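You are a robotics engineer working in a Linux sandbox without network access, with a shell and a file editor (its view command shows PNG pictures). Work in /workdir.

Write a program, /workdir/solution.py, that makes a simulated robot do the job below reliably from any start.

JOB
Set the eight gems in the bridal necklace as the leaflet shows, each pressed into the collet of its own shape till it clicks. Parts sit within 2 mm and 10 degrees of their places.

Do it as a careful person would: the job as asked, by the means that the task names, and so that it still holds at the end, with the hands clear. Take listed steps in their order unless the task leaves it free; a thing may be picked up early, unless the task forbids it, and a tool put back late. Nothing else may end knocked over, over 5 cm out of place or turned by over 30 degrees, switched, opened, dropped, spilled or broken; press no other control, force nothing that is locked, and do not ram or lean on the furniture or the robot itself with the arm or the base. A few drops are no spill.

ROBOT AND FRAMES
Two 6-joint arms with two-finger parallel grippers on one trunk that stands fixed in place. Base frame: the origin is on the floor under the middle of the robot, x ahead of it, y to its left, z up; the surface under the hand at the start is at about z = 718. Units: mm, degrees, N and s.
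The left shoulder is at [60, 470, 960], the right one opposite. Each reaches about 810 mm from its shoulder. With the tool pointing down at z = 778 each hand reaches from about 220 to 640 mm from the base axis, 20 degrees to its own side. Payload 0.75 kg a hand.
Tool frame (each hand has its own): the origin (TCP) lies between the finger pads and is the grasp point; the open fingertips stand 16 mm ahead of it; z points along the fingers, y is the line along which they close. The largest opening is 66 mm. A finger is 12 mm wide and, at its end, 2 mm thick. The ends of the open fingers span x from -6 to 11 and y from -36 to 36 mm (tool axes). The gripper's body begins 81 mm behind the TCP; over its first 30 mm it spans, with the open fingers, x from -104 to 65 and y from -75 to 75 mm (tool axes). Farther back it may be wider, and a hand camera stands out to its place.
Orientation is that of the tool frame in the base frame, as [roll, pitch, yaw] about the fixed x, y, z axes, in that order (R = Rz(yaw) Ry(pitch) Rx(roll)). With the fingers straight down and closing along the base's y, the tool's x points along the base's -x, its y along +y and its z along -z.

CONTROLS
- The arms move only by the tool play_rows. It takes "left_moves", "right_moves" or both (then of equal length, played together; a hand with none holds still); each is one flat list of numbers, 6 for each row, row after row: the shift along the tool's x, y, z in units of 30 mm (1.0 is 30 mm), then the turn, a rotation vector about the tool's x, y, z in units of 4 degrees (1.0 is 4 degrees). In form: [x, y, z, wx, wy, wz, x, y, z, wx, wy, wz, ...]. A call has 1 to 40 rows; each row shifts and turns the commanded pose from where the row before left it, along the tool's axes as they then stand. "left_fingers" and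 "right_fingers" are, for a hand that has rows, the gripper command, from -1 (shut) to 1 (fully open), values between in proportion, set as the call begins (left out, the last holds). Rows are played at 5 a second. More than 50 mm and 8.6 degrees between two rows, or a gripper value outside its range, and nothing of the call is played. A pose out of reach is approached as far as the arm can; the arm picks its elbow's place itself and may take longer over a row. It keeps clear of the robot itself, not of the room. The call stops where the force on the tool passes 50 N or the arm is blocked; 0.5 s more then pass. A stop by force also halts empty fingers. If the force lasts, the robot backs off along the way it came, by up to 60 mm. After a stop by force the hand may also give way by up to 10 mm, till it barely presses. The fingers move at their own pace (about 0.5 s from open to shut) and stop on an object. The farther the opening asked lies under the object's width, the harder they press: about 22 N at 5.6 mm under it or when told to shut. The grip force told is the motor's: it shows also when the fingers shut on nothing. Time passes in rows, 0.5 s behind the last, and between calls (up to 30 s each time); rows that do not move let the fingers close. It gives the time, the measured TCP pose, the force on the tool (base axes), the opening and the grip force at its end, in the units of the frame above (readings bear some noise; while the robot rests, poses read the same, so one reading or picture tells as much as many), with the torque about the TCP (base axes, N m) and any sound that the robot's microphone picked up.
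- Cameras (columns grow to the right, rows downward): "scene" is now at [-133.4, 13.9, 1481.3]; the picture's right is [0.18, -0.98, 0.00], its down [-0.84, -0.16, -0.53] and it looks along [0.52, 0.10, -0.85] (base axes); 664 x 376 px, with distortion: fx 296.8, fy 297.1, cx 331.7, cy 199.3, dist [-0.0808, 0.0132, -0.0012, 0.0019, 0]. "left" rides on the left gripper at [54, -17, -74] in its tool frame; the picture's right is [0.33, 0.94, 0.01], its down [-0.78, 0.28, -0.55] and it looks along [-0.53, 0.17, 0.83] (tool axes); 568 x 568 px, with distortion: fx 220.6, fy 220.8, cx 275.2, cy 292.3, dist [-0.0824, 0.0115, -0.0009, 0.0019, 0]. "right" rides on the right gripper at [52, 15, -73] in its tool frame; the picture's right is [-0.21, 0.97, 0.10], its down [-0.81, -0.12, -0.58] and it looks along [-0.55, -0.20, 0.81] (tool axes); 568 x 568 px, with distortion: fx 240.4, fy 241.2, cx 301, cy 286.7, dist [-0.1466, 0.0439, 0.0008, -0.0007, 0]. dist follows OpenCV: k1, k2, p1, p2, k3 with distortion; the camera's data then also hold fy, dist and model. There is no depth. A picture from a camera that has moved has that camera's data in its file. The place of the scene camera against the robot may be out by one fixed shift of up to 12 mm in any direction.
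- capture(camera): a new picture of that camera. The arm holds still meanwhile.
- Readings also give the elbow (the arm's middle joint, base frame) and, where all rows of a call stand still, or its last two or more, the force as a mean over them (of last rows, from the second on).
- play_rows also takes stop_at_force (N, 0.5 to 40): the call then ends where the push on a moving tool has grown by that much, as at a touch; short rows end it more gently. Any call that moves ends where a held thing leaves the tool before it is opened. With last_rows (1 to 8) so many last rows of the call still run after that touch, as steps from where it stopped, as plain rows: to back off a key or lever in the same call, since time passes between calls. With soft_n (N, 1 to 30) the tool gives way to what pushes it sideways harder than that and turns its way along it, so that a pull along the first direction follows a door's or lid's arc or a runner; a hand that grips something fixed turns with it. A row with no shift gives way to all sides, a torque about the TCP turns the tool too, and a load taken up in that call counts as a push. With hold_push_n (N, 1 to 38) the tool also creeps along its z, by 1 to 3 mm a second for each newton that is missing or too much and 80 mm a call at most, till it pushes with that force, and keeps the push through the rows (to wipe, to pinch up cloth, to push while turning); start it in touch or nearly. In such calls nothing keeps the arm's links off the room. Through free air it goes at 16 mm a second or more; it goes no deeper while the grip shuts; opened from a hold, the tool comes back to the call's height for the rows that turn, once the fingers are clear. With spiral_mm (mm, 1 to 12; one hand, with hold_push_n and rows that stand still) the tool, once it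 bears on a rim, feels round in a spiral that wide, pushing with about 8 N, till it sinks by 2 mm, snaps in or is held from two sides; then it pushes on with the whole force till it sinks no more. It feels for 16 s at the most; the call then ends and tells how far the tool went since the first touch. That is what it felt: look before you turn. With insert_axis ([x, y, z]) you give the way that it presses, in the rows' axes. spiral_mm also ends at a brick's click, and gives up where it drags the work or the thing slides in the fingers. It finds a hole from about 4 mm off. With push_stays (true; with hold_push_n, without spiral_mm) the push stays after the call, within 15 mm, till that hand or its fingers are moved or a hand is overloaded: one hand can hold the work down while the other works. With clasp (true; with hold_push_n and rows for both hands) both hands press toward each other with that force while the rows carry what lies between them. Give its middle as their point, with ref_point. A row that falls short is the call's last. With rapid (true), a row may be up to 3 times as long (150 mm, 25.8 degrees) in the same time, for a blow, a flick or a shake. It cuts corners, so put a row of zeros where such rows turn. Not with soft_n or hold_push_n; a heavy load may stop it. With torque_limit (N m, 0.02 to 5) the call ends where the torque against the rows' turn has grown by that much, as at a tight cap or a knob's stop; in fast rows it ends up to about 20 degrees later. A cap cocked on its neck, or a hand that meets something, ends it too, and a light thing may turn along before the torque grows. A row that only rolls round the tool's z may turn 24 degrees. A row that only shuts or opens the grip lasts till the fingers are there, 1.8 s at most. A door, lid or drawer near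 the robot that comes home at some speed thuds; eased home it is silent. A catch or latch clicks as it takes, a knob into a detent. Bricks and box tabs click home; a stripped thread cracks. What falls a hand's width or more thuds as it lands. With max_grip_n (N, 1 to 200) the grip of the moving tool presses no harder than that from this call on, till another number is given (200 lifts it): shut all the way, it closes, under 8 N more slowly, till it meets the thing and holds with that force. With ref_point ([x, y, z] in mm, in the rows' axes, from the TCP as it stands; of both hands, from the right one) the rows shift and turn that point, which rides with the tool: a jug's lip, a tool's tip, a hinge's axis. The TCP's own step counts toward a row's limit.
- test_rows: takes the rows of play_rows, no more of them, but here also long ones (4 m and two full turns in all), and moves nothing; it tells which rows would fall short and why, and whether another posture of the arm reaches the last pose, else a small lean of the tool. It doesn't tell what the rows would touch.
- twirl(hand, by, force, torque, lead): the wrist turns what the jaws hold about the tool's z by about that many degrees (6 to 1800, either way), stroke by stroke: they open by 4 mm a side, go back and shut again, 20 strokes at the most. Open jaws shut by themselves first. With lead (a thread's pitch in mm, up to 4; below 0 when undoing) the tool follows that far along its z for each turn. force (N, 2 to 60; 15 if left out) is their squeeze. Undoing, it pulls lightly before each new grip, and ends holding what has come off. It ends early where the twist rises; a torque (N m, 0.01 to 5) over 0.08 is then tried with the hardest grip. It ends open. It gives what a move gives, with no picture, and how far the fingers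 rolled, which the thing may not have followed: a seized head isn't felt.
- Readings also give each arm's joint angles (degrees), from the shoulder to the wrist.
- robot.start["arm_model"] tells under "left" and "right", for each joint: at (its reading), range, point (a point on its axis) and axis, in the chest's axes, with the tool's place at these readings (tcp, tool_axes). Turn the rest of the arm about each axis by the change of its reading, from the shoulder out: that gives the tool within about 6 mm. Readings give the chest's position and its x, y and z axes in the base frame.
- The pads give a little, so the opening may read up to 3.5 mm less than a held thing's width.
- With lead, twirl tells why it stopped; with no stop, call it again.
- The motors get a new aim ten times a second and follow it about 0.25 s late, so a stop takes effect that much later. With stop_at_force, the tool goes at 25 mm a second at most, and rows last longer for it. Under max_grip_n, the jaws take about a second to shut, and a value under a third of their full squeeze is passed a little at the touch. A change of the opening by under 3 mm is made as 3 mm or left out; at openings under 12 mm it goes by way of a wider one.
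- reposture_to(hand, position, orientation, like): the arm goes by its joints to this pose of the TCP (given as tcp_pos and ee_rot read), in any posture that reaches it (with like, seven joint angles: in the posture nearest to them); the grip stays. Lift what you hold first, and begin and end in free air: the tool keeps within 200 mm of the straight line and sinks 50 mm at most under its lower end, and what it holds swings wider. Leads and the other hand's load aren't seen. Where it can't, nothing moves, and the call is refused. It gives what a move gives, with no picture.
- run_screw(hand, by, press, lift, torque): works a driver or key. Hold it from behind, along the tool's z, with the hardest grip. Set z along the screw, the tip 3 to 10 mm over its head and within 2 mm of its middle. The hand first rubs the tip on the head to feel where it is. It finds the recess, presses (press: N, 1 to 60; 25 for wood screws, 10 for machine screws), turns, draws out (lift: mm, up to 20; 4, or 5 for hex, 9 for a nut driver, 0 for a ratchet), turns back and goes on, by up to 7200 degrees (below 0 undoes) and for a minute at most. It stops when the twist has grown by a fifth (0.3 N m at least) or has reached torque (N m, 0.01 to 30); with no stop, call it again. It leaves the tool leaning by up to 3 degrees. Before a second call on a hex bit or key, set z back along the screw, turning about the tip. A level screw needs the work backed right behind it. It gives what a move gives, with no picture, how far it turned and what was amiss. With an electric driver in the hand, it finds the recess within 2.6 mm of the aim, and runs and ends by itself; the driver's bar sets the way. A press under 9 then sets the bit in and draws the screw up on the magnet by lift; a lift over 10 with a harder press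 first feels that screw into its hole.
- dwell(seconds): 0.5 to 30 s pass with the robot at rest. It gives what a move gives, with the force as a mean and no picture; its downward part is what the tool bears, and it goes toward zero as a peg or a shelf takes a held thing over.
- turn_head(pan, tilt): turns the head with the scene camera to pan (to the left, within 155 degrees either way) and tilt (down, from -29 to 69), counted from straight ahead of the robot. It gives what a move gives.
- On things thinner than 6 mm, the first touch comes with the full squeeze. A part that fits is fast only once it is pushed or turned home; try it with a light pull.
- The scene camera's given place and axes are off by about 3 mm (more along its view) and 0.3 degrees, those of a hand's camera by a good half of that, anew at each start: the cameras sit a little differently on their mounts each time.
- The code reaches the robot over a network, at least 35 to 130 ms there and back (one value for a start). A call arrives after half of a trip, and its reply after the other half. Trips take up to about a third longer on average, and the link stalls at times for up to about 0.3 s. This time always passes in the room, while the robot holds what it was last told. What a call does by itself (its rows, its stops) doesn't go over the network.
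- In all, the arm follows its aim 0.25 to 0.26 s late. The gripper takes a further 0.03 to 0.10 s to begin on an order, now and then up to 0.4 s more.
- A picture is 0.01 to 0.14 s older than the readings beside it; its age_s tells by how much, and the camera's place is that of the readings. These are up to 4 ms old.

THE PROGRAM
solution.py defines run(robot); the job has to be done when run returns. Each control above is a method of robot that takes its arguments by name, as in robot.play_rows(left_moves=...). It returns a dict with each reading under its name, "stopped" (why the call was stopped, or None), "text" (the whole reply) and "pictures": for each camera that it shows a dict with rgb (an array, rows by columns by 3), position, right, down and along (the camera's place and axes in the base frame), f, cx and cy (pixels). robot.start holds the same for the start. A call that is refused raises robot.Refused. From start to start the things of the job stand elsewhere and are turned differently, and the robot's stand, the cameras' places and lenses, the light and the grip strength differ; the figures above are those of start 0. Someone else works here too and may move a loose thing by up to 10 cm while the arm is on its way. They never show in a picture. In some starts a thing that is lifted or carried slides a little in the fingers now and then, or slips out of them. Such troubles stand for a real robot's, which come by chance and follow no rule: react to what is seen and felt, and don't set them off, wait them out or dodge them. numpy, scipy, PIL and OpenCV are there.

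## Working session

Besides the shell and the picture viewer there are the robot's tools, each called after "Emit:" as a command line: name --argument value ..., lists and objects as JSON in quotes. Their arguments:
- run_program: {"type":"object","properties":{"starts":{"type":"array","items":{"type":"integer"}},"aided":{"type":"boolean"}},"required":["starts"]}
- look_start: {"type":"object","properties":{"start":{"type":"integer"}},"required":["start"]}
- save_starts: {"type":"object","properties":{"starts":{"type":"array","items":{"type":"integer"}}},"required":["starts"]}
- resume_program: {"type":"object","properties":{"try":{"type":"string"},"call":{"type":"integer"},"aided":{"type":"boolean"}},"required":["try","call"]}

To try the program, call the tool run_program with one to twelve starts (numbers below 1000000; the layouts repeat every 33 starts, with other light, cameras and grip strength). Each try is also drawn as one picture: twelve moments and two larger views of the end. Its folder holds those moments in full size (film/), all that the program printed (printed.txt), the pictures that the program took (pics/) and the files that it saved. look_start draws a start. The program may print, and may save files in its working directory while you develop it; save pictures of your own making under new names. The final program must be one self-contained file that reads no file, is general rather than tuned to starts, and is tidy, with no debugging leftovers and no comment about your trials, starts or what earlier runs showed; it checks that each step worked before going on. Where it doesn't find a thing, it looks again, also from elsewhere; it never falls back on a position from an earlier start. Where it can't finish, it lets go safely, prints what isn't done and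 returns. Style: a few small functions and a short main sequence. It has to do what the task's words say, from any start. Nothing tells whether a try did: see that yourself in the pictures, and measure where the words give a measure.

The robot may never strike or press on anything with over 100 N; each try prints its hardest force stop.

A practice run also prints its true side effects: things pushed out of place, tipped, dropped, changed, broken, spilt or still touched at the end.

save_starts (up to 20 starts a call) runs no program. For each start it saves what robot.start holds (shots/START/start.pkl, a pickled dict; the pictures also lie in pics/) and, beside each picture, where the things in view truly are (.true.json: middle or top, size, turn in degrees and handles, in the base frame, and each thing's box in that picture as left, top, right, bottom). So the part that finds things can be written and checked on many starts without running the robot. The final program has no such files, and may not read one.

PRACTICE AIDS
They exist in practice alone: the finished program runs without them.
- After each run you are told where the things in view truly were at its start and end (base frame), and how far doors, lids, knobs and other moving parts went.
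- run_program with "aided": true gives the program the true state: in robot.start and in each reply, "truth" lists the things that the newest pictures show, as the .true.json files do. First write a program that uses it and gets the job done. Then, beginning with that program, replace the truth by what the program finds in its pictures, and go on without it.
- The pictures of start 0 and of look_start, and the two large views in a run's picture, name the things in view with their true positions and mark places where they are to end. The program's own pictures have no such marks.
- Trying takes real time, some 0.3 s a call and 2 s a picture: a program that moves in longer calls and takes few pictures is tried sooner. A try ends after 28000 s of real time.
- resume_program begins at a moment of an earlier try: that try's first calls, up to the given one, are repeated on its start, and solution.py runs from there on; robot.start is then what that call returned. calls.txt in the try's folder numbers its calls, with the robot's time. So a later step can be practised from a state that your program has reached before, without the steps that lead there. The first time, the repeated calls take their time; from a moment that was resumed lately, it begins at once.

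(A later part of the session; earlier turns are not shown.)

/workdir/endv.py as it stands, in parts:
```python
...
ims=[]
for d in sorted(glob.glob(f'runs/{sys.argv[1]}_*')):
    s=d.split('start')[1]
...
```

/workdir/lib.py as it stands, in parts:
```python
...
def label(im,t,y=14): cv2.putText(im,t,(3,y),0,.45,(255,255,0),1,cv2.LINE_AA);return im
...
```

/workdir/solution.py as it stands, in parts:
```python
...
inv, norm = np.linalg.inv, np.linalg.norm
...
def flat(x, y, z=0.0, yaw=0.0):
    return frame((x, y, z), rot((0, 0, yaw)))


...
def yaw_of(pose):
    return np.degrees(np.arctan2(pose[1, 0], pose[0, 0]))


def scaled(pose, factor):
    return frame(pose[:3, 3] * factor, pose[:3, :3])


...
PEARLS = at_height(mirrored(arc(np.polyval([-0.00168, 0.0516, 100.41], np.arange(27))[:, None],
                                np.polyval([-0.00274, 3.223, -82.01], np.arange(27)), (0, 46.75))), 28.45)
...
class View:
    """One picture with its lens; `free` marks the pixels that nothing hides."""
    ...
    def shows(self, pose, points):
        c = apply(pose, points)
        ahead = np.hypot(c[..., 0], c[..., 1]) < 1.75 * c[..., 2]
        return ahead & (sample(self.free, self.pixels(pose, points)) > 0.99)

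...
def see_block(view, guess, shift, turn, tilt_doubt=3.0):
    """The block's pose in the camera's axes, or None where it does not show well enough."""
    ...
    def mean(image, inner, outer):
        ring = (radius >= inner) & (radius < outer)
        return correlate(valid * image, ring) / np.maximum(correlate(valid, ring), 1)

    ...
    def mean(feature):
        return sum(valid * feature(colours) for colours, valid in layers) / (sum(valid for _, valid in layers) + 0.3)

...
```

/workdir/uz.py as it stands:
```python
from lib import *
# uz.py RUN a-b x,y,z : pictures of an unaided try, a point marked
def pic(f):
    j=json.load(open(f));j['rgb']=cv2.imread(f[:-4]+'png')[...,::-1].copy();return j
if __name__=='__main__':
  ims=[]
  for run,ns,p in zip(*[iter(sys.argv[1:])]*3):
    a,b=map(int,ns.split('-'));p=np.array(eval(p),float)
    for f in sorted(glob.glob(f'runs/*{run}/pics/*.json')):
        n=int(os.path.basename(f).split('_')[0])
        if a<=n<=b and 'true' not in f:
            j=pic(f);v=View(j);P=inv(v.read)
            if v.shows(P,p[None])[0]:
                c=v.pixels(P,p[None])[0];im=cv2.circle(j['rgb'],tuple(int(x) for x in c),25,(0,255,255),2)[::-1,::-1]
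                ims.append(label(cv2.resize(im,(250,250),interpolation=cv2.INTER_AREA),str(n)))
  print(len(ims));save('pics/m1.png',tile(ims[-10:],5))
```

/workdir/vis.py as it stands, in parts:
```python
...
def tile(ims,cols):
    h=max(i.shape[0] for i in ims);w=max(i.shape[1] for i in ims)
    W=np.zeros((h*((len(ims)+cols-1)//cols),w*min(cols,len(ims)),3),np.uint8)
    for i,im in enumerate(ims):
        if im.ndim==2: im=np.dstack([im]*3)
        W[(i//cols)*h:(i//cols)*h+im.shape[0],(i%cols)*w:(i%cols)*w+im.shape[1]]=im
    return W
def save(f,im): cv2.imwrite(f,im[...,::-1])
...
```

Emit:
run_program --starts '[861714,750032,698728,903837,468576,9477,249001,368206,291140,867038,473025]'

```text
start 861714: the program ran to its end; ended at 696 s after 380 calls; force stops 0; side effects: none; picture: runs/050_start861714/film.png
truly, at the start (base frame, mm): oval gem middle [543.0, -289.0, 727.0], turned -5.0 degrees; drop gem middle [376.0, 320.0, 727.0], turned -95.0 degrees; round gem middle [579.0, -172.0, 727.0], turned -38.0 degrees; round gem middle [596.0, -231.0, 727.0], turned 144.0 degrees; square gem middle [481.0, -163.0, 727.0], turned 4.0 degrees; small round gem middle [446.0, 236.0, 727.0], turned 35.0 degrees; necklace setting block middle [508.0, 29.0, 736.0], turned -76.0 degrees
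truly, at the end (base frame, mm): oval gem middle [485.0, 27.0, 755.0], turned -75.0 degrees; drop gem middle [441.0, 16.0, 755.0], turned -75.0 degrees; round gem middle [504.0, -9.0, 755.0], turned -16.0 degrees; round gem middle [486.0, 67.0, 755.0], turned -168.0 degrees; square gem middle [534.0, -30.0, 755.0], turned -77.0 degrees; square gem middle [502.0, 100.0, 755.0], turned 14.0 degrees; small round gem middle [567.0, -37.0, 755.0], turned -168.0 degrees; small round gem middle [528.0, 121.0, 755.0], turned 75.0 degrees; scrap tray middle [461.0, 532.0, 735.0], turned -85.0 degrees; stained dial middle [281.0, 724.0, 759.0], turned -50.0 degrees; onyx clock case middle [276.0, 720.0, 754.0], turned -50.0 degrees
All eight gems are set.

start 750032: the program ran to its end; ended at 614 s after 353 calls; force stops 0; side effects: none; picture: runs/050_start750032/film.png
truly, at the start (base frame, mm): oval gem middle [397.0, 42.0, 736.0], turned -57.0 degrees; drop gem middle [573.0, 128.0, 736.0], turned -125.0 degrees; round gem middle [480.0, -247.0, 736.0], turned -14.0 degrees; round gem middle [587.0, -302.0, 736.0], turned 23.0 degrees; square gem middle [414.0, -154.0, 736.0], turned 32.0 degrees; square gem middle [610.0, 194.0, 736.0], turned -3.0 degrees; small round gem middle [578.0, -226.0, 736.0], turned -157.0 degrees; small round gem middle [651.0, 158.0, 736.0], turned 133.0 degrees; necklace setting block middle [576.0, -41.0, 745.0], turned -82.0 degrees
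truly, at the end (base frame, mm): oval gem middle [548.0, -45.0, 764.0], turned -79.0 degrees; drop gem middle [503.0, -52.0, 764.0], turned -82.0 degrees; round gem middle [563.0, -83.0, 764.0], turned 36.0 degrees; round gem middle [552.0, -5.0, 764.0], turned -22.0 degrees; square gem middle [590.0, -108.0, 764.0], turned -83.0 degrees; square gem middle [572.0, 26.0, 764.0], turned 9.0 degrees; small round gem middle [623.0, -118.0, 764.0], turned -87.0 degrees; small round gem middle [600.0, 45.0, 764.0], turned 69.0 degrees; scrap tray middle [597.0, 411.0, 743.0], turned -81.0 degrees
All eight gems are set.

start 698728: the program ran to its end; ended at 707 s after 384 calls; force stops 0; side effects: none; picture: runs/050_start698728/film.png
truly, at the start (base frame, mm): oval gem middle [269.0, -404.0, 729.0], turned -168.0 degrees; drop gem middle [521.0, 23.0, 729.0], turned -92.0 degrees; round gem middle [442.0, 91.0, 729.0], turned 144.0 degrees; round gem middle [370.0, 44.0, 729.0], turned 124.0 degrees; square gem middle [549.0, 120.0, 729.0], turned -3.0 degrees; square gem middle [501.0, -308.0, 729.0], turned -111.0 degrees; small round gem middle [555.0, -308.0, 729.0], turned 107.0 degrees; small round gem middle [425.0, -344.0, 729.0], turned 54.0 degrees; necklace setting block middle [426.0, -130.0, 739.0], turned -100.0 degrees; leaflet middle [717.0, -275.0, 848.0], turned -100.0 degrees
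truly, at the end (base frame, mm): oval gem middle [396.0, -126.0, 758.0], turned 81.0 degrees; drop gem middle [351.0, -118.0, 758.0], turned -100.0 degrees; round gem middle [413.0, -89.0, 758.0], turned 109.0 degrees; round gem middle [399.0, -168.0, 758.0], turned 53.0 degrees; square gem middle [417.0, -200.0, 758.0], turned -11.0 degrees; square gem middle [442.0, -65.0, 758.0], turned -10.0 degrees; small round gem middle [445.0, -220.0, 758.0], turned -10.0 degrees; necklace setting block middle [428.0, -132.0, 739.0], turned -100.0 degrees; stained dial middle [532.0, 625.0, 762.0], turned -56.0 degrees
All eight gems are set.

start 903837: the program ran to its end; ended at 1633 s after 767 calls; force stops 0; side effects: none; picture: runs/050_start903837/film.png
truly, at the start (base frame, mm): oval gem middle [507.0, 188.0, 724.0], turned 64.0 degrees; drop gem middle [440.0, -264.0, 724.0], turned 7.0 degrees; round gem middle [440.0, 281.0, 724.0], turned -122.0 degrees; round gem middle [580.0, 188.0, 724.0], turned 172.0 degrees; square gem middle [513.0, -144.0, 724.0], turned -154.0 degrees; square gem middle [590.0, 116.0, 724.0], turned 71.0 degrees; small round gem middle [381.0, -196.0, 724.0], turned -145.0 degrees; small round gem middle [264.0, -181.0, 724.0], turned -171.0 degrees; necklace setting block middle [427.0, 39.0, 733.0], turned -93.0 degrees; leaflet middle [773.0, -60.0, 860.0], turned -101.0 degrees; scrap tray middle [494.0, 484.0, 733.0], turned -43.0 degrees
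truly, at the end (base frame, mm): oval gem middle [425.0, -92.0, 751.0], turned -89.0 degrees; drop gem middle [382.0, -90.0, 751.0], turned -93.0 degrees; round gem middle [433.0, -130.0, 751.0], turned 87.0 degrees; round gem middle [436.0, -54.0, 751.0], turned 119.0 degrees; square gem middle [454.0, -157.0, 751.0], turned -93.0 degrees; square gem middle [460.0, -29.0, 751.0], turned -1.0 degrees; small round gem middle [490.0, -17.0, 751.0], turned 28.0 degrees; scrap tray middle [494.0, 484.0, 733.0], turned -43.0 degrees; necklace setting block middle [455.0, -93.0, 733.0], turned -93.0 degrees
All eight gems are set.

start 468576: the program ran to its end; ended at 683 s after 368 calls; force stops 0; side effects: none; picture: runs/050_start468576/film.png
truly, at the start (base frame, mm): oval gem middle [293.0, 282.0, 723.0], turned -40.0 degrees; drop gem middle [298.0, 142.0, 723.0], turned -154.0 degrees; round gem middle [524.0, 77.0, 723.0], turned -130.0 degrees; round gem middle [427.0, 125.0, 723.0], turned -22.0 degrees; square gem middle [330.0, -305.0, 723.0], turned -2.0 degrees; square gem middle [516.0, -301.0, 723.0], turned 133.0 degrees; small round gem middle [259.0, -236.0, 723.0], turned 70.0 degrees; small round gem middle [389.0, 253.0, 723.0], turned -94.0 degrees; necklace setting block middle [411.0, -65.0, 732.0], turned -71.0 degrees; leaflet middle [727.0, -69.0, 847.0], turned -83.0 degrees; scrap tray middle [377.0, 494.0, 731.0], turned -85.0 degrees
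truly, at the end (base frame, mm): oval gem middle [384.0, -77.0, 750.0], turned 109.0 degrees; drop gem middle [342.0, -91.0, 750.0], turned -71.0 degrees; round gem middle [380.0, -38.0, 750.0], turned -131.0 degrees; round gem middle [405.0, -110.0, 750.0], turned -71.0 degrees; square gem middle [435.0, -128.0, 750.0], turned 20.0 degrees; square gem middle [394.0, -5.0, 750.0], turned 108.0 degrees; small round gem middle [467.0, -132.0, 750.0], turned 77.0 degrees; small round gem middle [417.0, 17.0, 750.0], turned 109.0 degrees; scrap tray middle [377.0, 494.0, 731.0], turned -85.0 degrees; knurled dome nut middle [299.0, 725.0, 784.0], turned -93.0 degrees; minute hand middle [319.0, 724.0, 773.0], turned -93.0 degrees; hour hand middle [311.0, 725.0, 764.0], turned -93.0 degrees; knurled ring nut middle [299.0, 725.0, 755.0], turned -93.0 degrees; stained dial middle [299.0, 725.0, 756.0], turned -93.0 degrees; onyx clock case middle [292.0, 726.0, 750.0], turned -93.0 degrees; necklace setting block middle [412.0, -67.0, 732.0], turned -71.0 degrees
All eight gems are set.

start 9477: the program ran to its end; ended at 592 s after 348 calls; force stops 0; side effects: none; picture: runs/050_start9477/film.png
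truly, at the start (base frame, mm): oval gem middle [486.0, -128.0, 719.0], turned -82.0 degrees; drop gem middle [472.0, 305.0, 719.0], turned -7.0 degrees; round gem middle [556.0, -225.0, 719.0], turned 37.0 degrees; round gem middle [521.0, -180.0, 719.0], turned 99.0 degrees; square gem middle [462.0, -176.0, 719.0], turned -147.0 degrees; square gem middle [546.0, 221.0, 719.0], turned 117.0 degrees; small round gem middle [411.0, 297.0, 719.0], turned 159.0 degrees; small round gem middle [599.0, 133.0, 719.0], turned 167.0 degrees; necklace setting block middle [459.0, 43.0, 728.0], turned -90.0 degrees
truly, at the end (base frame, mm): oval gem middle [440.0, 47.0, 747.0], turned -90.0 degrees; drop gem middle [395.0, 46.0, 747.0], turned -88.0 degrees; round gem middle [449.0, 86.0, 747.0], turned 150.0 degrees; round gem middle [450.0, 8.0, 747.0], turned 152.0 degrees; square gem middle [474.0, -19.0, 747.0], turned 180.0 degrees; small round gem middle [504.0, -32.0, 747.0], turned -25.0 degrees; scrap tray middle [524.0, 484.0, 726.0], turned -140.0 degrees
All eight gems are set.

start 249001: the program ran to its end; ended at 566 s after 305 calls; force stops 0; side effects: none; picture: runs/050_start249001/film.png
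truly, at the start (base frame, mm): oval gem middle [296.0, 217.0, 730.0], turned -101.0 degrees; drop gem middle [476.0, -262.0, 730.0], turned 134.0 degrees; round gem middle [580.0, -325.0, 730.0], turned 107.0 degrees; square gem middle [510.0, 195.0, 730.0], turned -141.0 degrees; square gem middle [630.0, -119.0, 730.0], turned -153.0 degrees; small round gem middle [329.0, -80.0, 730.0], turned 75.0 degrees; small round gem middle [361.0, 154.0, 730.0], turned -115.0 degrees; necklace setting block middle [474.0, -68.0, 740.0], turned -95.0 degrees; scrap tray middle [512.0, 433.0, 737.0], turned -119.0 degrees
truly, at the end (base frame, mm): oval gem middle [448.0, -71.0, 760.0], turned 83.0 degrees; drop gem middle [401.0, -66.0, 760.0], turned -97.0 degrees; round gem middle [463.0, -31.0, 760.0], turned 53.0 degrees; round gem middle [454.0, -113.0, 760.0], turned 144.0 degrees; square gem middle [491.0, -5.0, 760.0], turned 83.0 degrees; square gem middle [475.0, -145.0, 760.0], turned -97.0 degrees; small round gem middle [505.0, -164.0, 760.0], turned -37.0 degrees; small round gem middle [524.0, 7.0, 760.0], turned -65.0 degrees; scrap tray middle [512.0, 433.0, 737.0], turned -119.0 degrees; stained dial middle [343.0, 675.0, 761.0], turned -25.0 degrees; onyx clock case middle [340.0, 669.0, 755.0], turned -25.0 degrees; necklace setting block middle [481.0, -75.0, 740.0], turned -96.0 degrees
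All eight gems are set.

start 368206: the program ran to its end; ended at 729 s after 391 calls; force stops 0; side effects: none; picture: runs/050_start368206/film.png
truly, at the start (base frame, mm): oval gem middle [472.0, -145.0, 719.0], turned 171.0 degrees; drop gem middle [476.0, 185.0, 719.0], turned 171.0 degrees; round gem middle [462.0, -223.0, 719.0], turned -99.0 degrees; round gem middle [551.0, 300.0, 719.0], turned -80.0 degrees; square gem middle [304.0, -181.0, 719.0], turned -170.0 degrees; square gem middle [354.0, -271.0, 719.0], turned 72.0 degrees; small round gem middle [433.0, 249.0, 719.0], turned 87.0 degrees; small round gem middle [415.0, 370.0, 719.0], turned 91.0 degrees; necklace setting block middle [425.0, 19.0, 728.0], turned -90.0 degrees; leaflet middle [751.0, 35.0, 855.0], turned -95.0 degrees
truly, at the end (base frame, mm): oval gem middle [402.0, 21.0, 745.0], turned 93.0 degrees; drop gem middle [359.0, 21.0, 745.0], turned -88.0 degrees; round gem middle [411.0, -16.0, 745.0], turned -90.0 degrees; round gem middle [411.0, 58.0, 745.0], turned 1.0 degrees; square gem middle [434.0, -42.0, 745.0], turned 1.0 degrees; square gem middle [432.0, 85.0, 745.0], turned 1.0 degrees; small round gem middle [462.0, -55.0, 745.0], turned -32.0 degrees; scrap tray middle [565.0, 514.0, 727.0], turned -131.0 degrees
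All eight gems are set.

start 291140: the program ran to its end; ended at 652 s after 359 calls; force stops 0; side effects: none; picture: runs/050_start291140/film.png
truly, at the start (base frame, mm): oval gem middle [450.0, 295.0, 719.0], turned -30.0 degrees; drop gem middle [595.0, 38.0, 719.0], turned -160.0 degrees; round gem middle [606.0, -163.0, 719.0], turned -76.0 degrees; square gem middle [413.0, -220.0, 719.0], turned -158.0 degrees; square gem middle [376.0, 191.0, 719.0], turned 131.0 degrees; small round gem middle [570.0, -238.0, 719.0], turned 76.0 degrees; small round gem middle [475.0, 191.0, 719.0], turned 65.0 degrees; necklace setting block middle [451.0, -39.0, 729.0], turned -85.0 degrees
truly, at the end (base frame, mm): oval gem middle [429.0, -49.0, 748.0], turned 96.0 degrees; drop gem middle [382.0, -53.0, 748.0], turned -85.0 degrees; round gem middle [435.0, -7.0, 748.0], turned -54.0 degrees; round gem middle [443.0, -89.0, 748.0], turned -28.0 degrees; square gem middle [470.0, -115.0, 748.0], turned -175.0 degrees; square gem middle [457.0, 24.0, 748.0], turned 6.0 degrees; small round gem middle [503.0, -127.0, 748.0], turned 95.0 degrees; small round gem middle [487.0, 42.0, 748.0], turned -23.0 degrees; scrap tray middle [436.0, 473.0, 725.0], turned -65.0 degrees; stained dial middle [322.0, 715.0, 751.0], turned -51.0 degrees; onyx clock case middle [317.0, 711.0, 745.0], turned -51.0 degrees
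All eight gems are set.

start 867038: the program ran to its end; ended at 770 s after 407 calls; force stops 0; side effects: none; picture: runs/050_start867038/film.png
truly, at the start (base frame, mm): oval gem middle [292.0, 107.0, 723.0], turned -79.0 degrees; drop gem middle [422.0, 425.0, 723.0], turned -15.0 degrees; round gem middle [251.0, 337.0, 723.0], turned 54.0 degrees; round gem middle [519.0, -77.0, 723.0], turned 16.0 degrees; square gem middle [587.0, -141.0, 723.0], turned 85.0 degrees; square gem middle [434.0, -208.0, 723.0], turned 23.0 degrees; small round gem middle [339.0, 295.0, 723.0], turned -132.0 degrees; small round gem middle [617.0, -62.0, 723.0], turned 70.0 degrees; necklace setting block middle [455.0, 75.0, 732.0], turned -82.0 degrees; scrap tray middle [421.0, 579.0, 732.0], turned -63.0 degrees; leaflet middle [743.0, 240.0, 854.0], turned -95.0 degrees
truly, at the end (base frame, mm): oval gem middle [439.0, 62.0, 750.0], turned -84.0 degrees; drop gem middle [397.0, 57.0, 750.0], turned -84.0 degrees; round gem middle [444.0, 100.0, 750.0], turned 5.0 degrees; round gem middle [453.0, 27.0, 750.0], turned -53.0 degrees; square gem middle [478.0, 3.0, 750.0], turned -175.0 degrees; square gem middle [464.0, 128.0, 750.0], turned 97.0 degrees; small round gem middle [490.0, 145.0, 750.0], turned -114.0 degrees; small round gem middle [507.0, -7.0, 750.0], turned 125.0 degrees; scrap tray middle [421.0, 579.0, 732.0], turned -63.0 degrees
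All eight gems are set.

start 473025: the program ran to its end; ended at 647 s after 336 calls; force stops 0; side effects: none; picture: runs/050_start473025/film.png
truly, at the start (base frame, mm): oval gem middle [630.0, 131.0, 716.0], turned 100.0 degrees; drop gem middle [554.0, 91.0, 716.0], turned -20.0 degrees; round gem middle [363.0, -261.0, 716.0], turned 74.0 degrees; square gem middle [438.0, -356.0, 716.0], turned 62.0 degrees; square gem middle [415.0, 254.0, 716.0], turned 89.0 degrees; small round gem middle [312.0, -285.0, 716.0], turned 161.0 degrees; small round gem middle [462.0, 159.0, 716.0], turned 2.0 degrees; necklace setting block middle [443.0, -86.0, 725.0], turned -67.0 degrees
truly, at the end (base frame, mm): oval gem middle [425.0, -108.0, 742.0], turned 115.0 degrees; drop gem middle [388.0, -126.0, 742.0], turned -66.0 degrees; round gem middle [418.0, -72.0, 742.0], turned -7.0 degrees; round gem middle [448.0, -137.0, 742.0], turned 141.0 degrees; square gem middle [478.0, -151.0, 742.0], turned -65.0 degrees; square gem middle [428.0, -40.0, 742.0], turned -65.0 degrees; small round gem middle [509.0, -152.0, 742.0], turned -4.0 degrees; small round gem middle [447.0, -16.0, 742.0], turned -95.0 degrees; necklace setting block middle [451.0, -96.0, 725.0], turned -65.0 degrees; scrap tray middle [573.0, 383.0, 726.0], turned -52.0 degrees
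All eight gems are set.
```

```bash
cd /workdir && export OMP_NUM_THREADS=1; cmp solution.py old/solution_050.py && echo same; cat > track.py <<'E'
from uz import *
# track.py RUN x,y,z,yaw size : the block's place in each picture of an unaided try (by the read camera place)
d=glob.glob(f'runs/{sys.argv[1]}')[0];B=flat(*eval(sys.argv[2]));size=float(sys.argv[3])
caps=[l.split() for l in open(d+'/calls.txt') if 'capture' in l]
fs=sorted([f for f in glob.glob(d+'/pics/*.json') if 'true' not in f and not os.path.basename(f).startswith('000')],key=lambda f:int(os.path.basename(f).split('_')[0]))
for c,f in zip(caps,fs):
    v=View(pic(f));g=scaled(inv(v.read)@B,1/size);s=''
    if v.shows(g,PEARLS).mean()>0.2:
        seen=see_block(v,g,120,12)
        if seen is not None:
            P=v.read@scaled(seen,size);cam=inv(scaled(seen,size))[:3,3]
            p=v.read[:3,3]-B[:3,:3]@cam
            B=flat(*p[:2],B[2,3],yaw_of(B));s=f'B{p[:2].round().astype(int).tolist()}'
    print(f"{os.path.basename(f).split('.')[0][:5].replace('_','')}/{c[0]}:{v.read[:3,3].round().astype(int).tolist()}{s}".replace(' ',''),end=' ',flush=True)
E
timeout 560 python track.py 050_start903837 427,39,718,-93 0.965
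```

```text
same
004l/3:[348,113,1056]B[430,35] 006l/5:[426,69,1045]B[430,35] 010r/8:[350,-124,1057]B[426,36] 013r/10:[423,-81,1042]B[429,35] 017l/13:[364,46,878]B[430,39] 023l/18:[369,56,833]B[430,39] 028r/21:[410,-60,874]B[432,39] 033r/26:[410,-55,829]B[432,38] 037l/29:[423,175,995]B[429,36] 040l/31:[498,197,994] 042l/33:[322,184,1002]B[428,36] 044l/35:[228,180,1001] 048r/38:[421,-128,986]B[426,34] 051r/40:[479,-153,987] 053r/42:[334,-119,1001]B[425,35] 055r/44:[230,-121,999] 059l/47:[506,142,856] 062l/49:[499,139,830] 066l/53:[499,140,808] 077l/61:[501,137,814] 080l/63:[376,87,865]B[425,38] 082l/65:[375,87,856]B[425,38] 088l/70:[375,86,845]B[425,39] 089l/71:[375,86,845]B[425,39] 091l/73:[375,87,853]B[424,39] 101l/81:[375,86,845]B[425,40] 106l/85:[373,85,865]B[425,40] 122r/98:[443,-250,865] 124r/100:[446,-254,835] 128r/104:[444,-252,817] 133r/108:[444,-253,821] 137r/111:[370,32,868]B[433,39] 143r/116:[369,36,859]B[433,39] 146r/119:[369,38,848]B[434,41] 150r/123:[366,36,861]B[434,41] 164l/135:[512,194,849] 166l/137:[513,198,816] 172l/142:[515,197,796] 176l/146:[514,196,800] 178l/148:[377,138,854] 183l/152:[383,142,840] 192l/160:[384,141,831] 196l/164:[384,142,849] 207l/174:[454,315,877] 209l/176:[450,313,835] 212l/179:[451,314,816] 218l/184:[451,315,820] 220l/186:[412,-32,868]B[432,40] 225l/190:[414,-32,861]B[432,40] 229l/194:[413,-31,848]B[431,40] 233l/198:[412,-31,868] 242r/206:[460,-169,845] 244r/208:[468,-165,821] 248r/212:[464,-168,799] 252r/215:[463,-166,804] 254r/217:[421,-83,854] 256r/219:[423,-80,843] 259r/222:[422,-78,832] 263r/226:[422,-79,847] 274l/236:[594,128,872] 277l/238:[598,130,845] 281l/242:[597,129,822] 286l/247:[598,129,827] 290l/250:[453,105,876]B[434,41] 292l/252:[453,102,865]B[434,41] 300l/260:[455,101,853]B[434,40] 305l/264:[454,101,872]B[435,41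] 319l/278:[448,58,861] 323l/281:[482,118,872] 325l/283:[389,88,866] 327l/285:[425,182,1001] 329l/287:[492,198,994] 331l/289:[329,181,1002] 333l/291:[226,184,1004] 337r/294:[416,-125,992] 339r/296:[477,-152,987] 341r/298:[330,-118,995] 343r/300:[232,-119,998] 345r/302:[462,-210,861] 349r/305:[410,-141,858] 351r/307:[418,-207,872] 353r/309:[358,-178,861] 355r/311:[450,-196,862] 357r/313:[474,-209,858] 359r/315:[446,-199,864] 363r/318:[392,-149,859] 365r/320:[425,-156,831] 368r/323:[426,-220,865] 370r/325:[356,-227,849] 372r/327:[458,-209,862] 374r/329:[478,-194,858] 376r/331:[482,-191,859] 380r/334:[438,-191,875] 382r/336:[380,-204,850] 385l/339:[431,185,997] 387l/341:[495,199,996] 389l/343:[324,187,1002] 391l/345:[226,182,1003] 394r/348:[418,-130,987] 396r/350:[481,-153,985] 399r/352:[329,-118,1000] 401r/354:[229,-117,997] 403r/356:[413,-248,862] 405r/358:[376,-173,863] 407r/360:[384,-184,864] 409r/362:[384,-184,831] 413r/365:[452,-205,866] 415r/367:[505,-247,803] 417r/369:[446,-189,869] 420l/372:[424,179,999] 422l/374:[496,198,994] 424l/376:[325,181,1001] 426l/378:[228,182,1004] 430r/381:[424,-132,984] 432r/383:[477,-150,988] 434r/385:[330,-117,997] 436r/387:[233,-120,1000] 439l/390:[378,249,998] 441l/392:[475,254,1001] 443l/394:[277,254,1001] 445l/396:[180,253,1002] 448r/399:[391,-192,994] 451r/401:[477,-190,994] 453r/403:[288,-186,1001] 455r/405:[187,-190,1000] 457r/407:[480,-67,850] 460r/410:[443,-13,864] 462r/412:[395,-79,860] 466l/415:[428,180,998] 468l/417:[493,198,995] 470l/419:[326,184,1003] 472l/421:[227,185,1002] 475r/424:[426,-134,992] 477r/426:[476,-153,985] 479r/428:[329,-113,998] 481r/430:[234,-119,998] 484l/433:[384,252,993] 487l/435:[472,254,999] 489l/437:[283,252,1005] 491l/439:[180,253,1002] 494r/442:[390,-193,990] 496r/444:[476,-195,998] 498r/446:[290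,-184,1002] 500r/448:[188,-187,997] 502r/450:[426,-232,861] 504r/452:[424,-222,863] 506r/454:[430,-223,835] 509r/457:[445,-219,858] 512r/459:[474,-185,860] 514r/461:[450,-184,873] 516r/463:[429,-166,870] 518r/465:[437,-166,846] 521r/468:[441,-172,866] 523r/470:[389,-198,864] 525r/472:[478,-191,859] 527r/474:[383,-168,847] 530r/476:[476,-138,860] 532r/478:[439,-192,874] 534r/480:[452,-186,846] 537r/483:[469,-213,858] 539r/485:[522,-179,837] 542r/488:[467,-189,872] 545l/491:[428,185,996] 547l/493:[497,199,997] 549l/495:[320,186,1003] 551l/497:[230,180,999] 555r/500:[426,-139,988] 557r/502:[476,-151,986] 559r/504:[333,-117,997] 561r/506:[234,-116,998] 563r/508:[443,-63,861] 565r/510:[410,-76,862] 567r/512:[403,-80,858] 569r/514:[408,-79,833] 572r/517:[435,-104,864] 574r/519:[382,-110,864] 577r/521:[472,-122,860] 580l/524:[420,74,983]B[454,-99] 582l/526:[481,101,988] 584l/528:[352,43,1000]B[453,-100] 586l/530:[255,51,1001] 589r/533:[454,-257,992]B[457,-99] 591r/535:[525,-267,988] 593r/537:[363,-248,1003]B[455,-102] 595r/539:[259,-254,1000] 598l/542:[408,115,994]B[454,-99] 600l/544:[468,145,992] 602l/546:[305,118,1003] 604l/548:[212,117,1002] 607r/551:[411,-330,993]B[446,-87] 609r/553:[504,-326,998] 611r/555:[316,-319,1001]B[457,-102] 614r/557:[214,-325,1003] 616r/559:[488,-43,854] 619r/562:[468,-11,866]B[453,-94] 621r/564:[429,-80,856]B[458,-101] 623r/566:[400,-29,847]B[454,-101] 625r/568:[400,-28,847]B[454,-101] 635r/577:[367,-225,872]B[454,-99] 637r/579:[369,-224,834] 641r/583:[367,-225,812] 647r/589:[368,-226,817] 649r/591:[451,-184,865]B[456,-100] 655r/597:[454,-180,856]B[456,-100] 663r/605:[454,-179,846]B[455,-100] 667r/609:[453,-179,860]B[454,-100] 676r/617:[319,-223,846] 678r/619:[319,-228,803] 683r/624:[321,-223,784] 688r/629:[322,-224,789] 693r/634:[362,-165,865]B[459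,-101] 695r/636:[393,-108,866]B[457,-95] 698r/639:[328,-95,862] 701l/642:[423,73,990]B[454,-98] 703l/644:[482,103,985] 705l/646:[350,48,1003]B[453,-100] 707l/648:[257,48,1000] 710r/651:[458,-250,989]B[455,-100] 712r/653:[521,-265,988] 714r/655:[360,-252,1004]B[454,-101] 716r/657:[260,-253,1000] 719r/659:[336,-170,868]B[461,-97] 722r/662:[295,-86,839] 724r/664:[317,-200,865] 726r/666:[351,-146,862] 728r/668:[351,-140,822] 731r/671:[347,-136,803] 733r/673:[336,-170,869]B[460,-97] 736r/676:[289,-88,839] 738r/678:[319,-203,864] 740r/680:[257,-174,856] 743r/682:[258,-181,820] 748r/687:[261,-181,799] 753r/692:[256,-183,803] 755r/694:[345,-18,850] 758r/697:[347,-15,836] 766r/705:[346,-14,827] 770r/709:[445,-12,861]B[459,-95] 773r/712:[407,37,859] 775r/714:[392,-60,856]B[458,-101] 778r/716:[391,-12,877]B[459,-96] 780r/718:[392,-15,860]B[459,-96] 784r/722:[392,-14,845]B[459,-96] 786r/724:[452,-252,800]B[459,-96] 788r/726:[450,-251,782] 791r/729:[449,-252,773] 795r/733:[430,-211,864]B[461,-97] 798r/736:[411,-160,867]B[455,-94] 800r/738:[347,-177,864] 802r/740:[458,-223,839]B[460,-96] 804r/742:[462,-218,829]B[460,-96] 809r/747:[461,-219,814]B[460,-96] 811r/749:[433,-69,835]B[455,-101] 814r/752:[435,-67,827]B[455,-101] 818r/756:[434,-67,816]B[455,-102] 823r/760:[433,-67,831]B[455,-101] 
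```

View /workdir/runs/050_start903837/film.png

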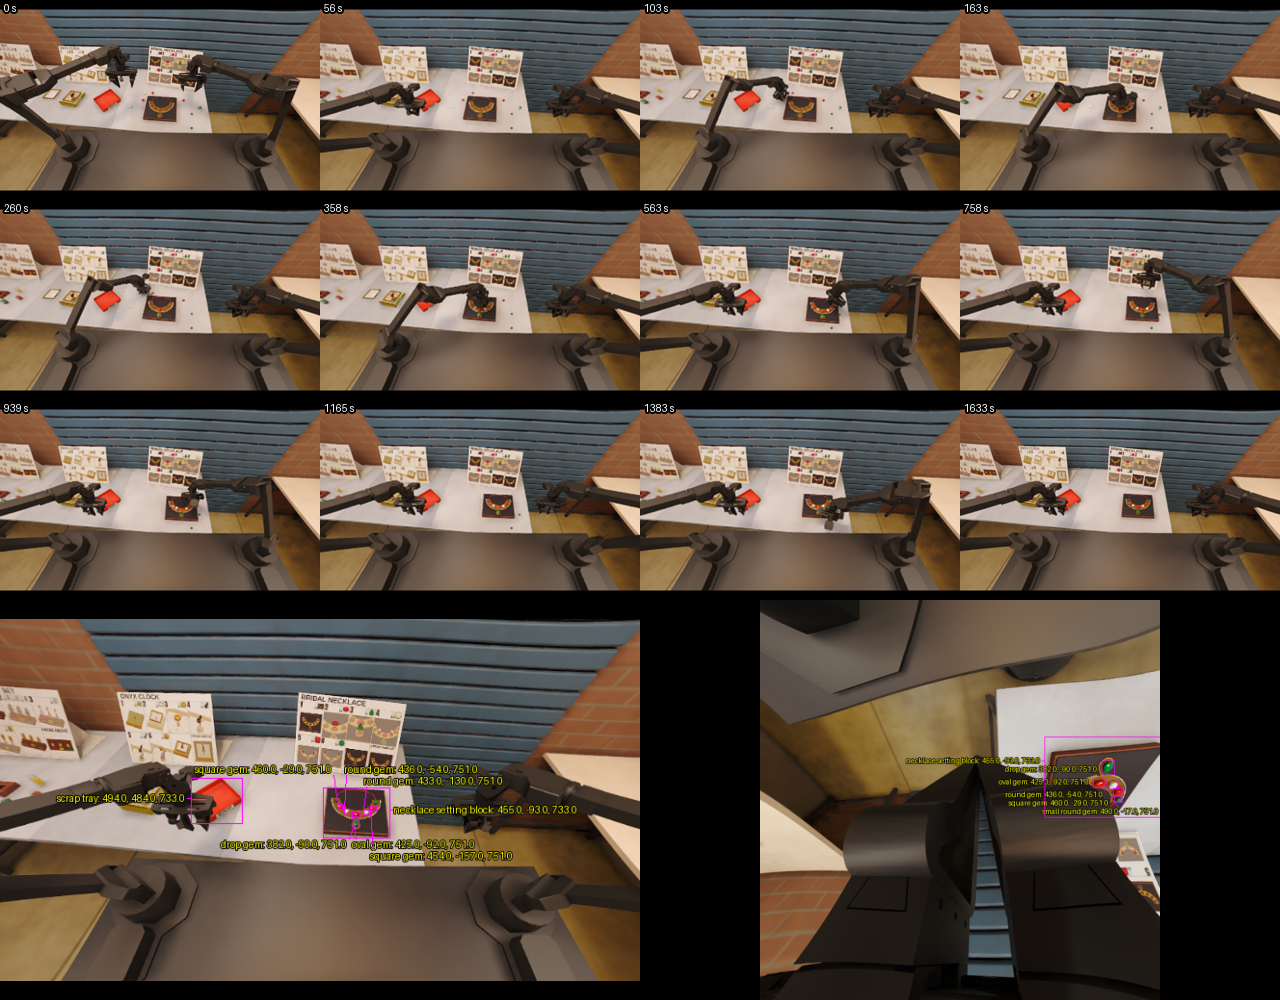

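```bash
cd /workdir && sed -n 260,285p runs/050_start903837/calls.txt | tr '\n' ';'; cat > probe.py <<'E'
def run(robot):
    s=robot.start
    for h in ("left","right"):
        print(h, s[h+"_force"], s[h+"_tcp_pos"], s[h+"_finger_gap"], s[h+"_joint angles"])
    print([l for l in s["text"].splitlines() if not l.startswith(("left","right","chest","head"))])
E
cp probe.py solution.py
```

```text
260 465.1 s capture;261 467.4 s play_rows;262 468.8 s play_rows;263 470.1 s play_rows;264 470.2 s capture;265 472.5 s play_rows;266 474.7 s play_rows;267 476.9 s play_rows;268 479.1 s play_rows;269 480.1 s play_rows;270 480.9 s play_rows;271 481.7 s play_rows;272 482.5 s play_rows;273 483.3 s play_rows;274 484.1 s play_rows;275 484.9 s play_rows;276 485.7 s play_rows;277 488.2 s play_rows;278 488.3 s capture;279 497.9 s play_rows;280 499.9 s play_rows;281 500.0 s capture;282 508.1 s play_rows;283 508.2 s capture;284 511.8 s play_rows;285 511.9 s capture;
```

Emit:
resume_program --try "050_start903837" --call 277

```text
start 903837: the program ran to its end; ended at 488 s after 0 calls; force stops 0; side effects: none; picture: runs/051_start903837/film.png
truly, at the start (base frame, mm): oval gem middle [507.0, 188.0, 724.0], turned 64.0 degrees; drop gem middle [440.0, -264.0, 724.0], turned 7.0 degrees; round gem middle [440.0, 281.0, 724.0], turned -122.0 degrees; round gem middle [580.0, 188.0, 724.0], turned 172.0 degrees; square gem middle [513.0, -144.0, 724.0], turned -154.0 degrees; square gem middle [590.0, 116.0, 724.0], turned 71.0 degrees; small round gem middle [381.0, -196.0, 724.0], turned -145.0 degrees; small round gem middle [264.0, -181.0, 724.0], turned -171.0 degrees; necklace setting block middle [427.0, 39.0, 733.0], turned -93.0 degrees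; leaflet middle [773.0, -60.0, 860.0], turned -101.0 degrees; scrap tray middle [494.0, 484.0, 733.0], turned -43.0 degrees
truly, at the end (base frame, mm): oval gem middle [388.0, -125.0, 751.0], turned -91.0 degrees; drop gem middle [344.0, -121.0, 751.0], turned -96.0 degrees; round gem middle [394.0, -163.0, 751.0], turned 85.0 degrees; round gem middle [400.0, -88.0, 751.0], turned 116.0 degrees; square gem middle [414.0, -192.0, 751.0], turned -95.0 degrees; square gem middle [425.0, -64.0, 753.0], turned -2.0 degrees; small round gem middle [376.0, -253.0, 724.0], turned -173.0 degrees; small round gem middle [264.0, -181.0, 724.0], turned -171.0 degrees; necklace setting block middle [418.0, -127.0, 733.0], turned -95.0 degrees; leaflet middle [773.0, -60.0, 860.0], turned -101.0 degrees; scrap tray middle [494.0, 484.0, 733.0], turned -43.0 degrees
left [-7.0, 7.3, 2.0] [433.3, 110.0, 789.3] 45.3 [44.2, 45.3, 0.0, 72.5, -0.5, 62.7, 130.9]
right [5.3, 4.0, 1.1] [228.7, -363.0, 953.8] 0.0 [32.8, -26.5, 0.0, 136.3, -0.5, 70.7, 31.8]
['time: 488.2']
```

Emit:
resume_program --try "050_start903837" --call 275

```text
start 903837: the program ran to its end; ended at 485 s after 0 calls; force stops 0; side effects: none; picture: runs/052_start903837/film.png
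truly, at the start (base frame, mm): oval gem middle [507.0, 188.0, 724.0], turned 64.0 degrees; drop gem middle [440.0, -264.0, 724.0], turned 7.0 degrees; round gem middle [440.0, 281.0, 724.0], turned -122.0 degrees; round gem middle [580.0, 188.0, 724.0], turned 172.0 degrees; square gem middle [513.0, -144.0, 724.0], turned -154.0 degrees; square gem middle [590.0, 116.0, 724.0], turned 71.0 degrees; small round gem middle [381.0, -196.0, 724.0], turned -145.0 degrees; small round gem middle [264.0, -181.0, 724.0], turned -171.0 degrees; necklace setting block middle [427.0, 39.0, 733.0], turned -93.0 degrees; leaflet middle [773.0, -60.0, 860.0], turned -101.0 degrees; scrap tray middle [494.0, 484.0, 733.0], turned -43.0 degrees
truly, at the end (base frame, mm): oval gem middle [388.0, -125.0, 751.0], turned -91.0 degrees; drop gem middle [344.0, -121.0, 751.0], turned -96.0 degrees; round gem middle [394.0, -163.0, 751.0], turned 85.0 degrees; round gem middle [400.0, -88.0, 751.0], turned 116.0 degrees; square gem middle [414.0, -192.0, 751.0], turned -95.0 degrees; square gem middle [425.0, -64.0, 753.0], turned -2.0 degrees; small round gem middle [376.0, -253.0, 724.0], turned -173.0 degrees; small round gem middle [264.0, -181.0, 724.0], turned -171.0 degrees; necklace setting block middle [418.0, -127.0, 733.0], turned -95.0 degrees; leaflet middle [773.0, -60.0, 860.0], turned -101.0 degrees; scrap tray middle [494.0, 484.0, 733.0], turned -43.0 degrees
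left [-5.1, 4.4, 4.4] [436.9, 112.7, 757.4] 0.0 [34.4, 43.3, 0.0, 89.4, 39.2, 40.6, 91.4]
right [5.3, 3.9, 1.1] [228.7, -363.0, 953.8] 0.0 [32.8, -26.5, 0.0, 136.3, -0.5, 70.7, 31.8]
['time: 484.9']
```

Emit:
resume_program --try "050_start903837" --call 272

```text
start 903837: the program ran to its end; ended at 483 s after 0 calls; force stops 0; side effects: none; picture: runs/053_start903837/film.png
truly, at the start (base frame, mm): oval gem middle [507.0, 188.0, 724.0], turned 64.0 degrees; drop gem middle [440.0, -264.0, 724.0], turned 7.0 degrees; round gem middle [440.0, 281.0, 724.0], turned -122.0 degrees; round gem middle [580.0, 188.0, 724.0], turned 172.0 degrees; square gem middle [513.0, -144.0, 724.0], turned -154.0 degrees; square gem middle [590.0, 116.0, 724.0], turned 71.0 degrees; small round gem middle [381.0, -196.0, 724.0], turned -145.0 degrees; small round gem middle [264.0, -181.0, 724.0], turned -171.0 degrees; necklace setting block middle [427.0, 39.0, 733.0], turned -93.0 degrees; leaflet middle [773.0, -60.0, 860.0], turned -101.0 degrees; scrap tray middle [494.0, 484.0, 733.0], turned -43.0 degrees
truly, at the end (base frame, mm): oval gem middle [388.0, -125.0, 751.0], turned -91.0 degrees; drop gem middle [344.0, -121.0, 751.0], turned -96.0 degrees; round gem middle [394.0, -163.0, 751.0], turned 85.0 degrees; round gem middle [400.0, -88.0, 751.0], turned 116.0 degrees; square gem middle [414.0, -192.0, 751.0], turned -95.0 degrees; square gem middle [425.0, -64.0, 753.0], turned -2.0 degrees; small round gem middle [376.0, -253.0, 724.0], turned -173.0 degrees; small round gem middle [264.0, -181.0, 724.0], turned -171.0 degrees; necklace setting block middle [418.0, -127.0, 733.0], turned -95.0 degrees; leaflet middle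 [773.0, -60.0, 860.0], turned -101.0 degrees; scrap tray middle [494.0, 484.0, 733.0], turned -43.0 degrees
left [1.1, 0.0, 3.9] [437.7, 111.4, 765.7] 0.0 [34.4, 42.3, 0.0, 89.3, 39.0, 41.3, 91.8]
right [5.3, 3.9, 1.1] [228.7, -363.0, 953.8] 0.0 [32.8, -26.5, 0.0, 136.3, -0.5, 70.7, 31.8]
['time: 482.5']
```

Emit:
resume_program --try "050_start903837" --call 265

```text
start 903837: the program ran to its end; ended at 473 s after 0 calls; force stops 0; side effects: the hand isn't clear of necklace stone; picture: runs/054_start903837/film.png
truly, at the start (base frame, mm): oval gem middle [507.0, 188.0, 724.0], turned 64.0 degrees; drop gem middle [440.0, -264.0, 724.0], turned 7.0 degrees; round gem middle [440.0, 281.0, 724.0], turned -122.0 degrees; round gem middle [580.0, 188.0, 724.0], turned 172.0 degrees; square gem middle [513.0, -144.0, 724.0], turned -154.0 degrees; square gem middle [590.0, 116.0, 724.0], turned 71.0 degrees; small round gem middle [381.0, -196.0, 724.0], turned -145.0 degrees; small round gem middle [264.0, -181.0, 724.0], turned -171.0 degrees; necklace setting block middle [427.0, 39.0, 733.0], turned -93.0 degrees; leaflet middle [773.0, -60.0, 860.0], turned -101.0 degrees; scrap tray middle [494.0, 484.0, 733.0], turned -43.0 degrees
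truly, at the end (base frame, mm): oval gem middle [401.0, 44.0, 751.0], turned -91.0 degrees; drop gem middle [358.0, 47.0, 751.0], turned -95.0 degrees; round gem middle [407.0, 5.0, 751.0], turned 85.0 degrees; round gem middle [413.0, 81.0, 751.0], turned 117.0 degrees; square gem middle [427.0, -23.0, 751.0], turned -95.0 degrees; square gem middle [438.0, 105.0, 753.0], turned -4.0 degrees; small round gem middle [381.0, -196.0, 724.0], turned -145.0 degrees; small round gem middle [264.0, -181.0, 724.0], turned -171.0 degrees; necklace setting block middle [431.0, 41.0, 733.0], turned -95.0 degrees; leaflet middle [773.0, -60.0, 860.0], turned -101.0 degrees; scrap tray middle [494.0, 484.0, 733.0], turned -43.0 degrees
left [2.2, -0.7, 3.8] [436.7, 112.2, 775.0] 0.0 [34.4, 40.9, 0.0, 90.0, 38.5, 41.7, 93.2]
right [5.3, 4.0, 1.2] [228.8, -362.9, 953.8] 0.0 [32.8, -26.5, 0.0, 136.3, -0.5, 70.7, 31.8]
['time: 472.5']
```

Emit:
resume_program --try "050_start903837" --call 267

```text
start 903837: the program ran to its end; ended at 477 s after 0 calls; force stops 0; side effects: none; picture: runs/055_start903837/film.png
truly, at the start (base frame, mm): oval gem middle [507.0, 188.0, 724.0], turned 64.0 degrees; drop gem middle [440.0, -264.0, 724.0], turned 7.0 degrees; round gem middle [440.0, 281.0, 724.0], turned -122.0 degrees; round gem middle [580.0, 188.0, 724.0], turned 172.0 degrees; square gem middle [513.0, -144.0, 724.0], turned -154.0 degrees; square gem middle [590.0, 116.0, 724.0], turned 71.0 degrees; small round gem middle [381.0, -196.0, 724.0], turned -145.0 degrees; small round gem middle [264.0, -181.0, 724.0], turned -171.0 degrees; necklace setting block middle [427.0, 39.0, 733.0], turned -93.0 degrees; leaflet middle [773.0, -60.0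, 860.0], turned -101.0 degrees; scrap tray middle [494.0, 484.0, 733.0], turned -43.0 degrees
truly, at the end (base frame, mm): oval gem middle [401.0, 44.0, 751.0], turned -91.0 degrees; drop gem middle [358.0, 47.0, 751.0], turned -95.0 degrees; round gem middle [407.0, 5.0, 751.0], turned 85.0 degrees; round gem middle [413.0, 81.0, 751.0], turned 117.0 degrees; square gem middle [427.0, -23.0, 751.0], turned -95.0 degrees; square gem middle [438.0, 105.0, 753.0], turned -4.0 degrees; small round gem middle [381.0, -196.0, 724.0], turned -145.0 degrees; small round gem middle [264.0, -181.0, 724.0], turned -171.0 degrees; necklace setting block middle [431.0, 41.0, 733.0], turned -95.0 degrees; leaflet middle [773.0, -60.0, 860.0], turned -101.0 degrees; scrap tray middle [494.0, 484.0, 733.0], turned -43.0 degrees
left [0.8, 0.3, 3.8] [436.5, 110.2, 774.4] 0.0 [34.6, 41.4, 0.0, 89.1, 37.9, 42.5, 93.3]
right [5.3, 4.0, 1.2] [228.7, -362.9, 953.8] 0.0 [32.8, -26.5, 0.0, 136.3, -0.5, 70.7, 31.8]
['time: 476.9']
```

```bash
cd /workdir && export OMP_NUM_THREADS=1; python - <<'E'
from uz import *
d='runs/050_start903837/pics/'
ims=[]
for n in ['292_left','300_left','305_left','319_left','327_left','337_right','341_right','345_right']:
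    j=pic(d+n+'.json')
    ims.append(label(cv2.resize(j['rgb'][::-1,::-1].copy(),(300,300),interpolation=cv2.INTER_AREA),n))
save('pics/m2.png',tile(ims,4))
E
```

```text
(no output)
```

View /workdir/pics/m2.png

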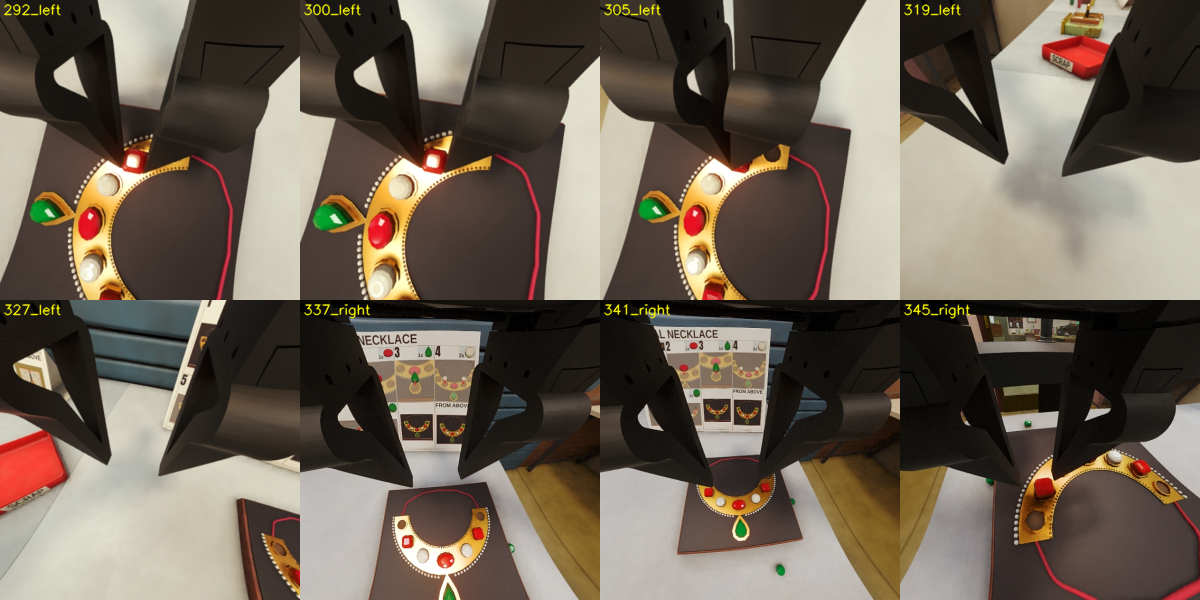

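Emit:
resume_program --try "050_start903837" --call 268

```text
start 903837: the program ran to its end; ended at 479 s after 0 calls; force stops 0; side effects: none; picture: runs/056_start903837/film.png
truly, at the start (base frame, mm): oval gem middle [507.0, 188.0, 724.0], turned 64.0 degrees; drop gem middle [440.0, -264.0, 724.0], turned 7.0 degrees; round gem middle [440.0, 281.0, 724.0], turned -122.0 degrees; round gem middle [580.0, 188.0, 724.0], turned 172.0 degrees; square gem middle [513.0, -144.0, 724.0], turned -154.0 degrees; square gem middle [590.0, 116.0, 724.0], turned 71.0 degrees; small round gem middle [381.0, -196.0, 724.0], turned -145.0 degrees; small round gem middle [264.0, -181.0, 724.0], turned -171.0 degrees; necklace setting block middle [427.0, 39.0, 733.0], turned -93.0 degrees; leaflet middle [773.0, -60.0, 860.0], turned -101.0 degrees; scrap tray middle [494.0, 484.0, 733.0], turned -43.0 degrees
truly, at the end (base frame, mm): oval gem middle [388.0, -125.0, 751.0], turned -91.0 degrees; drop gem middle [344.0, -121.0, 751.0], turned -96.0 degrees; round gem middle [394.0, -163.0, 751.0], turned 85.0 degrees; round gem middle [400.0, -88.0, 751.0], turned 116.0 degrees; square gem middle [414.0, -192.0, 751.0], turned -95.0 degrees; square gem middle [425.0, -64.0, 753.0], turned -2.0 degrees; small round gem middle [376.0, -253.0, 724.0], turned -173.0 degrees; small round gem middle [264.0, -181.0, 724.0], turned -171.0 degrees; necklace setting block middle [418.0, -127.0, 733.0], turned -95.0 degrees; leaflet middle [773.0, -60.0, 860.0], turned -101.0 degrees; scrap tray middle [494.0, 484.0, 733.0], turned -43.0 degrees
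left [2.0, -0.5, 3.8] [438.1, 111.0, 777.1] 0.0 [34.4, 41.0, 0.0, 89.3, 38.1, 42.3, 93.2]
right [5.3, 4.0, 1.1] [228.7, -363.0, 953.8] 0.0 [32.8, -26.5, 0.0, 136.3, -0.5, 70.7, 31.8]
['time: 479.1']
```

Emit:
resume_program --try "050_start903837" --call 269

```text
start 903837: the program ran to its end; ended at 480 s after 0 calls; force stops 0; side effects: none; picture: runs/057_start903837/film.png
truly, at the start (base frame, mm): oval gem middle [507.0, 188.0, 724.0], turned 64.0 degrees; drop gem middle [440.0, -264.0, 724.0], turned 7.0 degrees; round gem middle [440.0, 281.0, 724.0], turned -122.0 degrees; round gem middle [580.0, 188.0, 724.0], turned 172.0 degrees; square gem middle [513.0, -144.0, 724.0], turned -154.0 degrees; square gem middle [590.0, 116.0, 724.0], turned 71.0 degrees; small round gem middle [381.0, -196.0, 724.0], turned -145.0 degrees; small round gem middle [264.0, -181.0, 724.0], turned -171.0 degrees; necklace setting block middle [427.0, 39.0, 733.0], turned -93.0 degrees; leaflet middle [773.0, -60.0, 860.0], turned -101.0 degrees; scrap tray middle [494.0, 484.0, 733.0], turned -43.0 degrees
truly, at the end (base frame, mm): oval gem middle [388.0, -125.0, 751.0], turned -91.0 degrees; drop gem middle [344.0, -121.0, 751.0], turned -96.0 degrees; round gem middle [394.0, -163.0, 751.0], turned 85.0 degrees; round gem middle [400.0, -88.0, 751.0], turned 116.0 degrees; square gem middle [414.0, -192.0, 751.0], turned -95.0 degrees; square gem middle [425.0, -64.0, 753.0], turned -2.0 degrees; small round gem middle [376.0, -253.0, 724.0], turned -173.0 degrees; small round gem middle [264.0, -181.0, 724.0], turned -171.0 degrees; necklace setting block middle [418.0, -127.0, 733.0], turned -95.0 degrees; leaflet middle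 [773.0, -60.0, 860.0], turned -101.0 degrees; scrap tray middle [494.0, 484.0, 733.0], turned -43.0 degrees
left [1.2, 0.0, 3.9] [438.0, 111.2, 771.0] 0.0 [34.4, 41.7, 0.0, 89.3, 38.6, 41.7, 92.5]
right [5.3, 3.9, 1.1] [228.7, -363.0, 953.8] 0.0 [32.8, -26.5, 0.0, 136.3, -0.5, 70.7, 31.8]
['time: 480.1']
```

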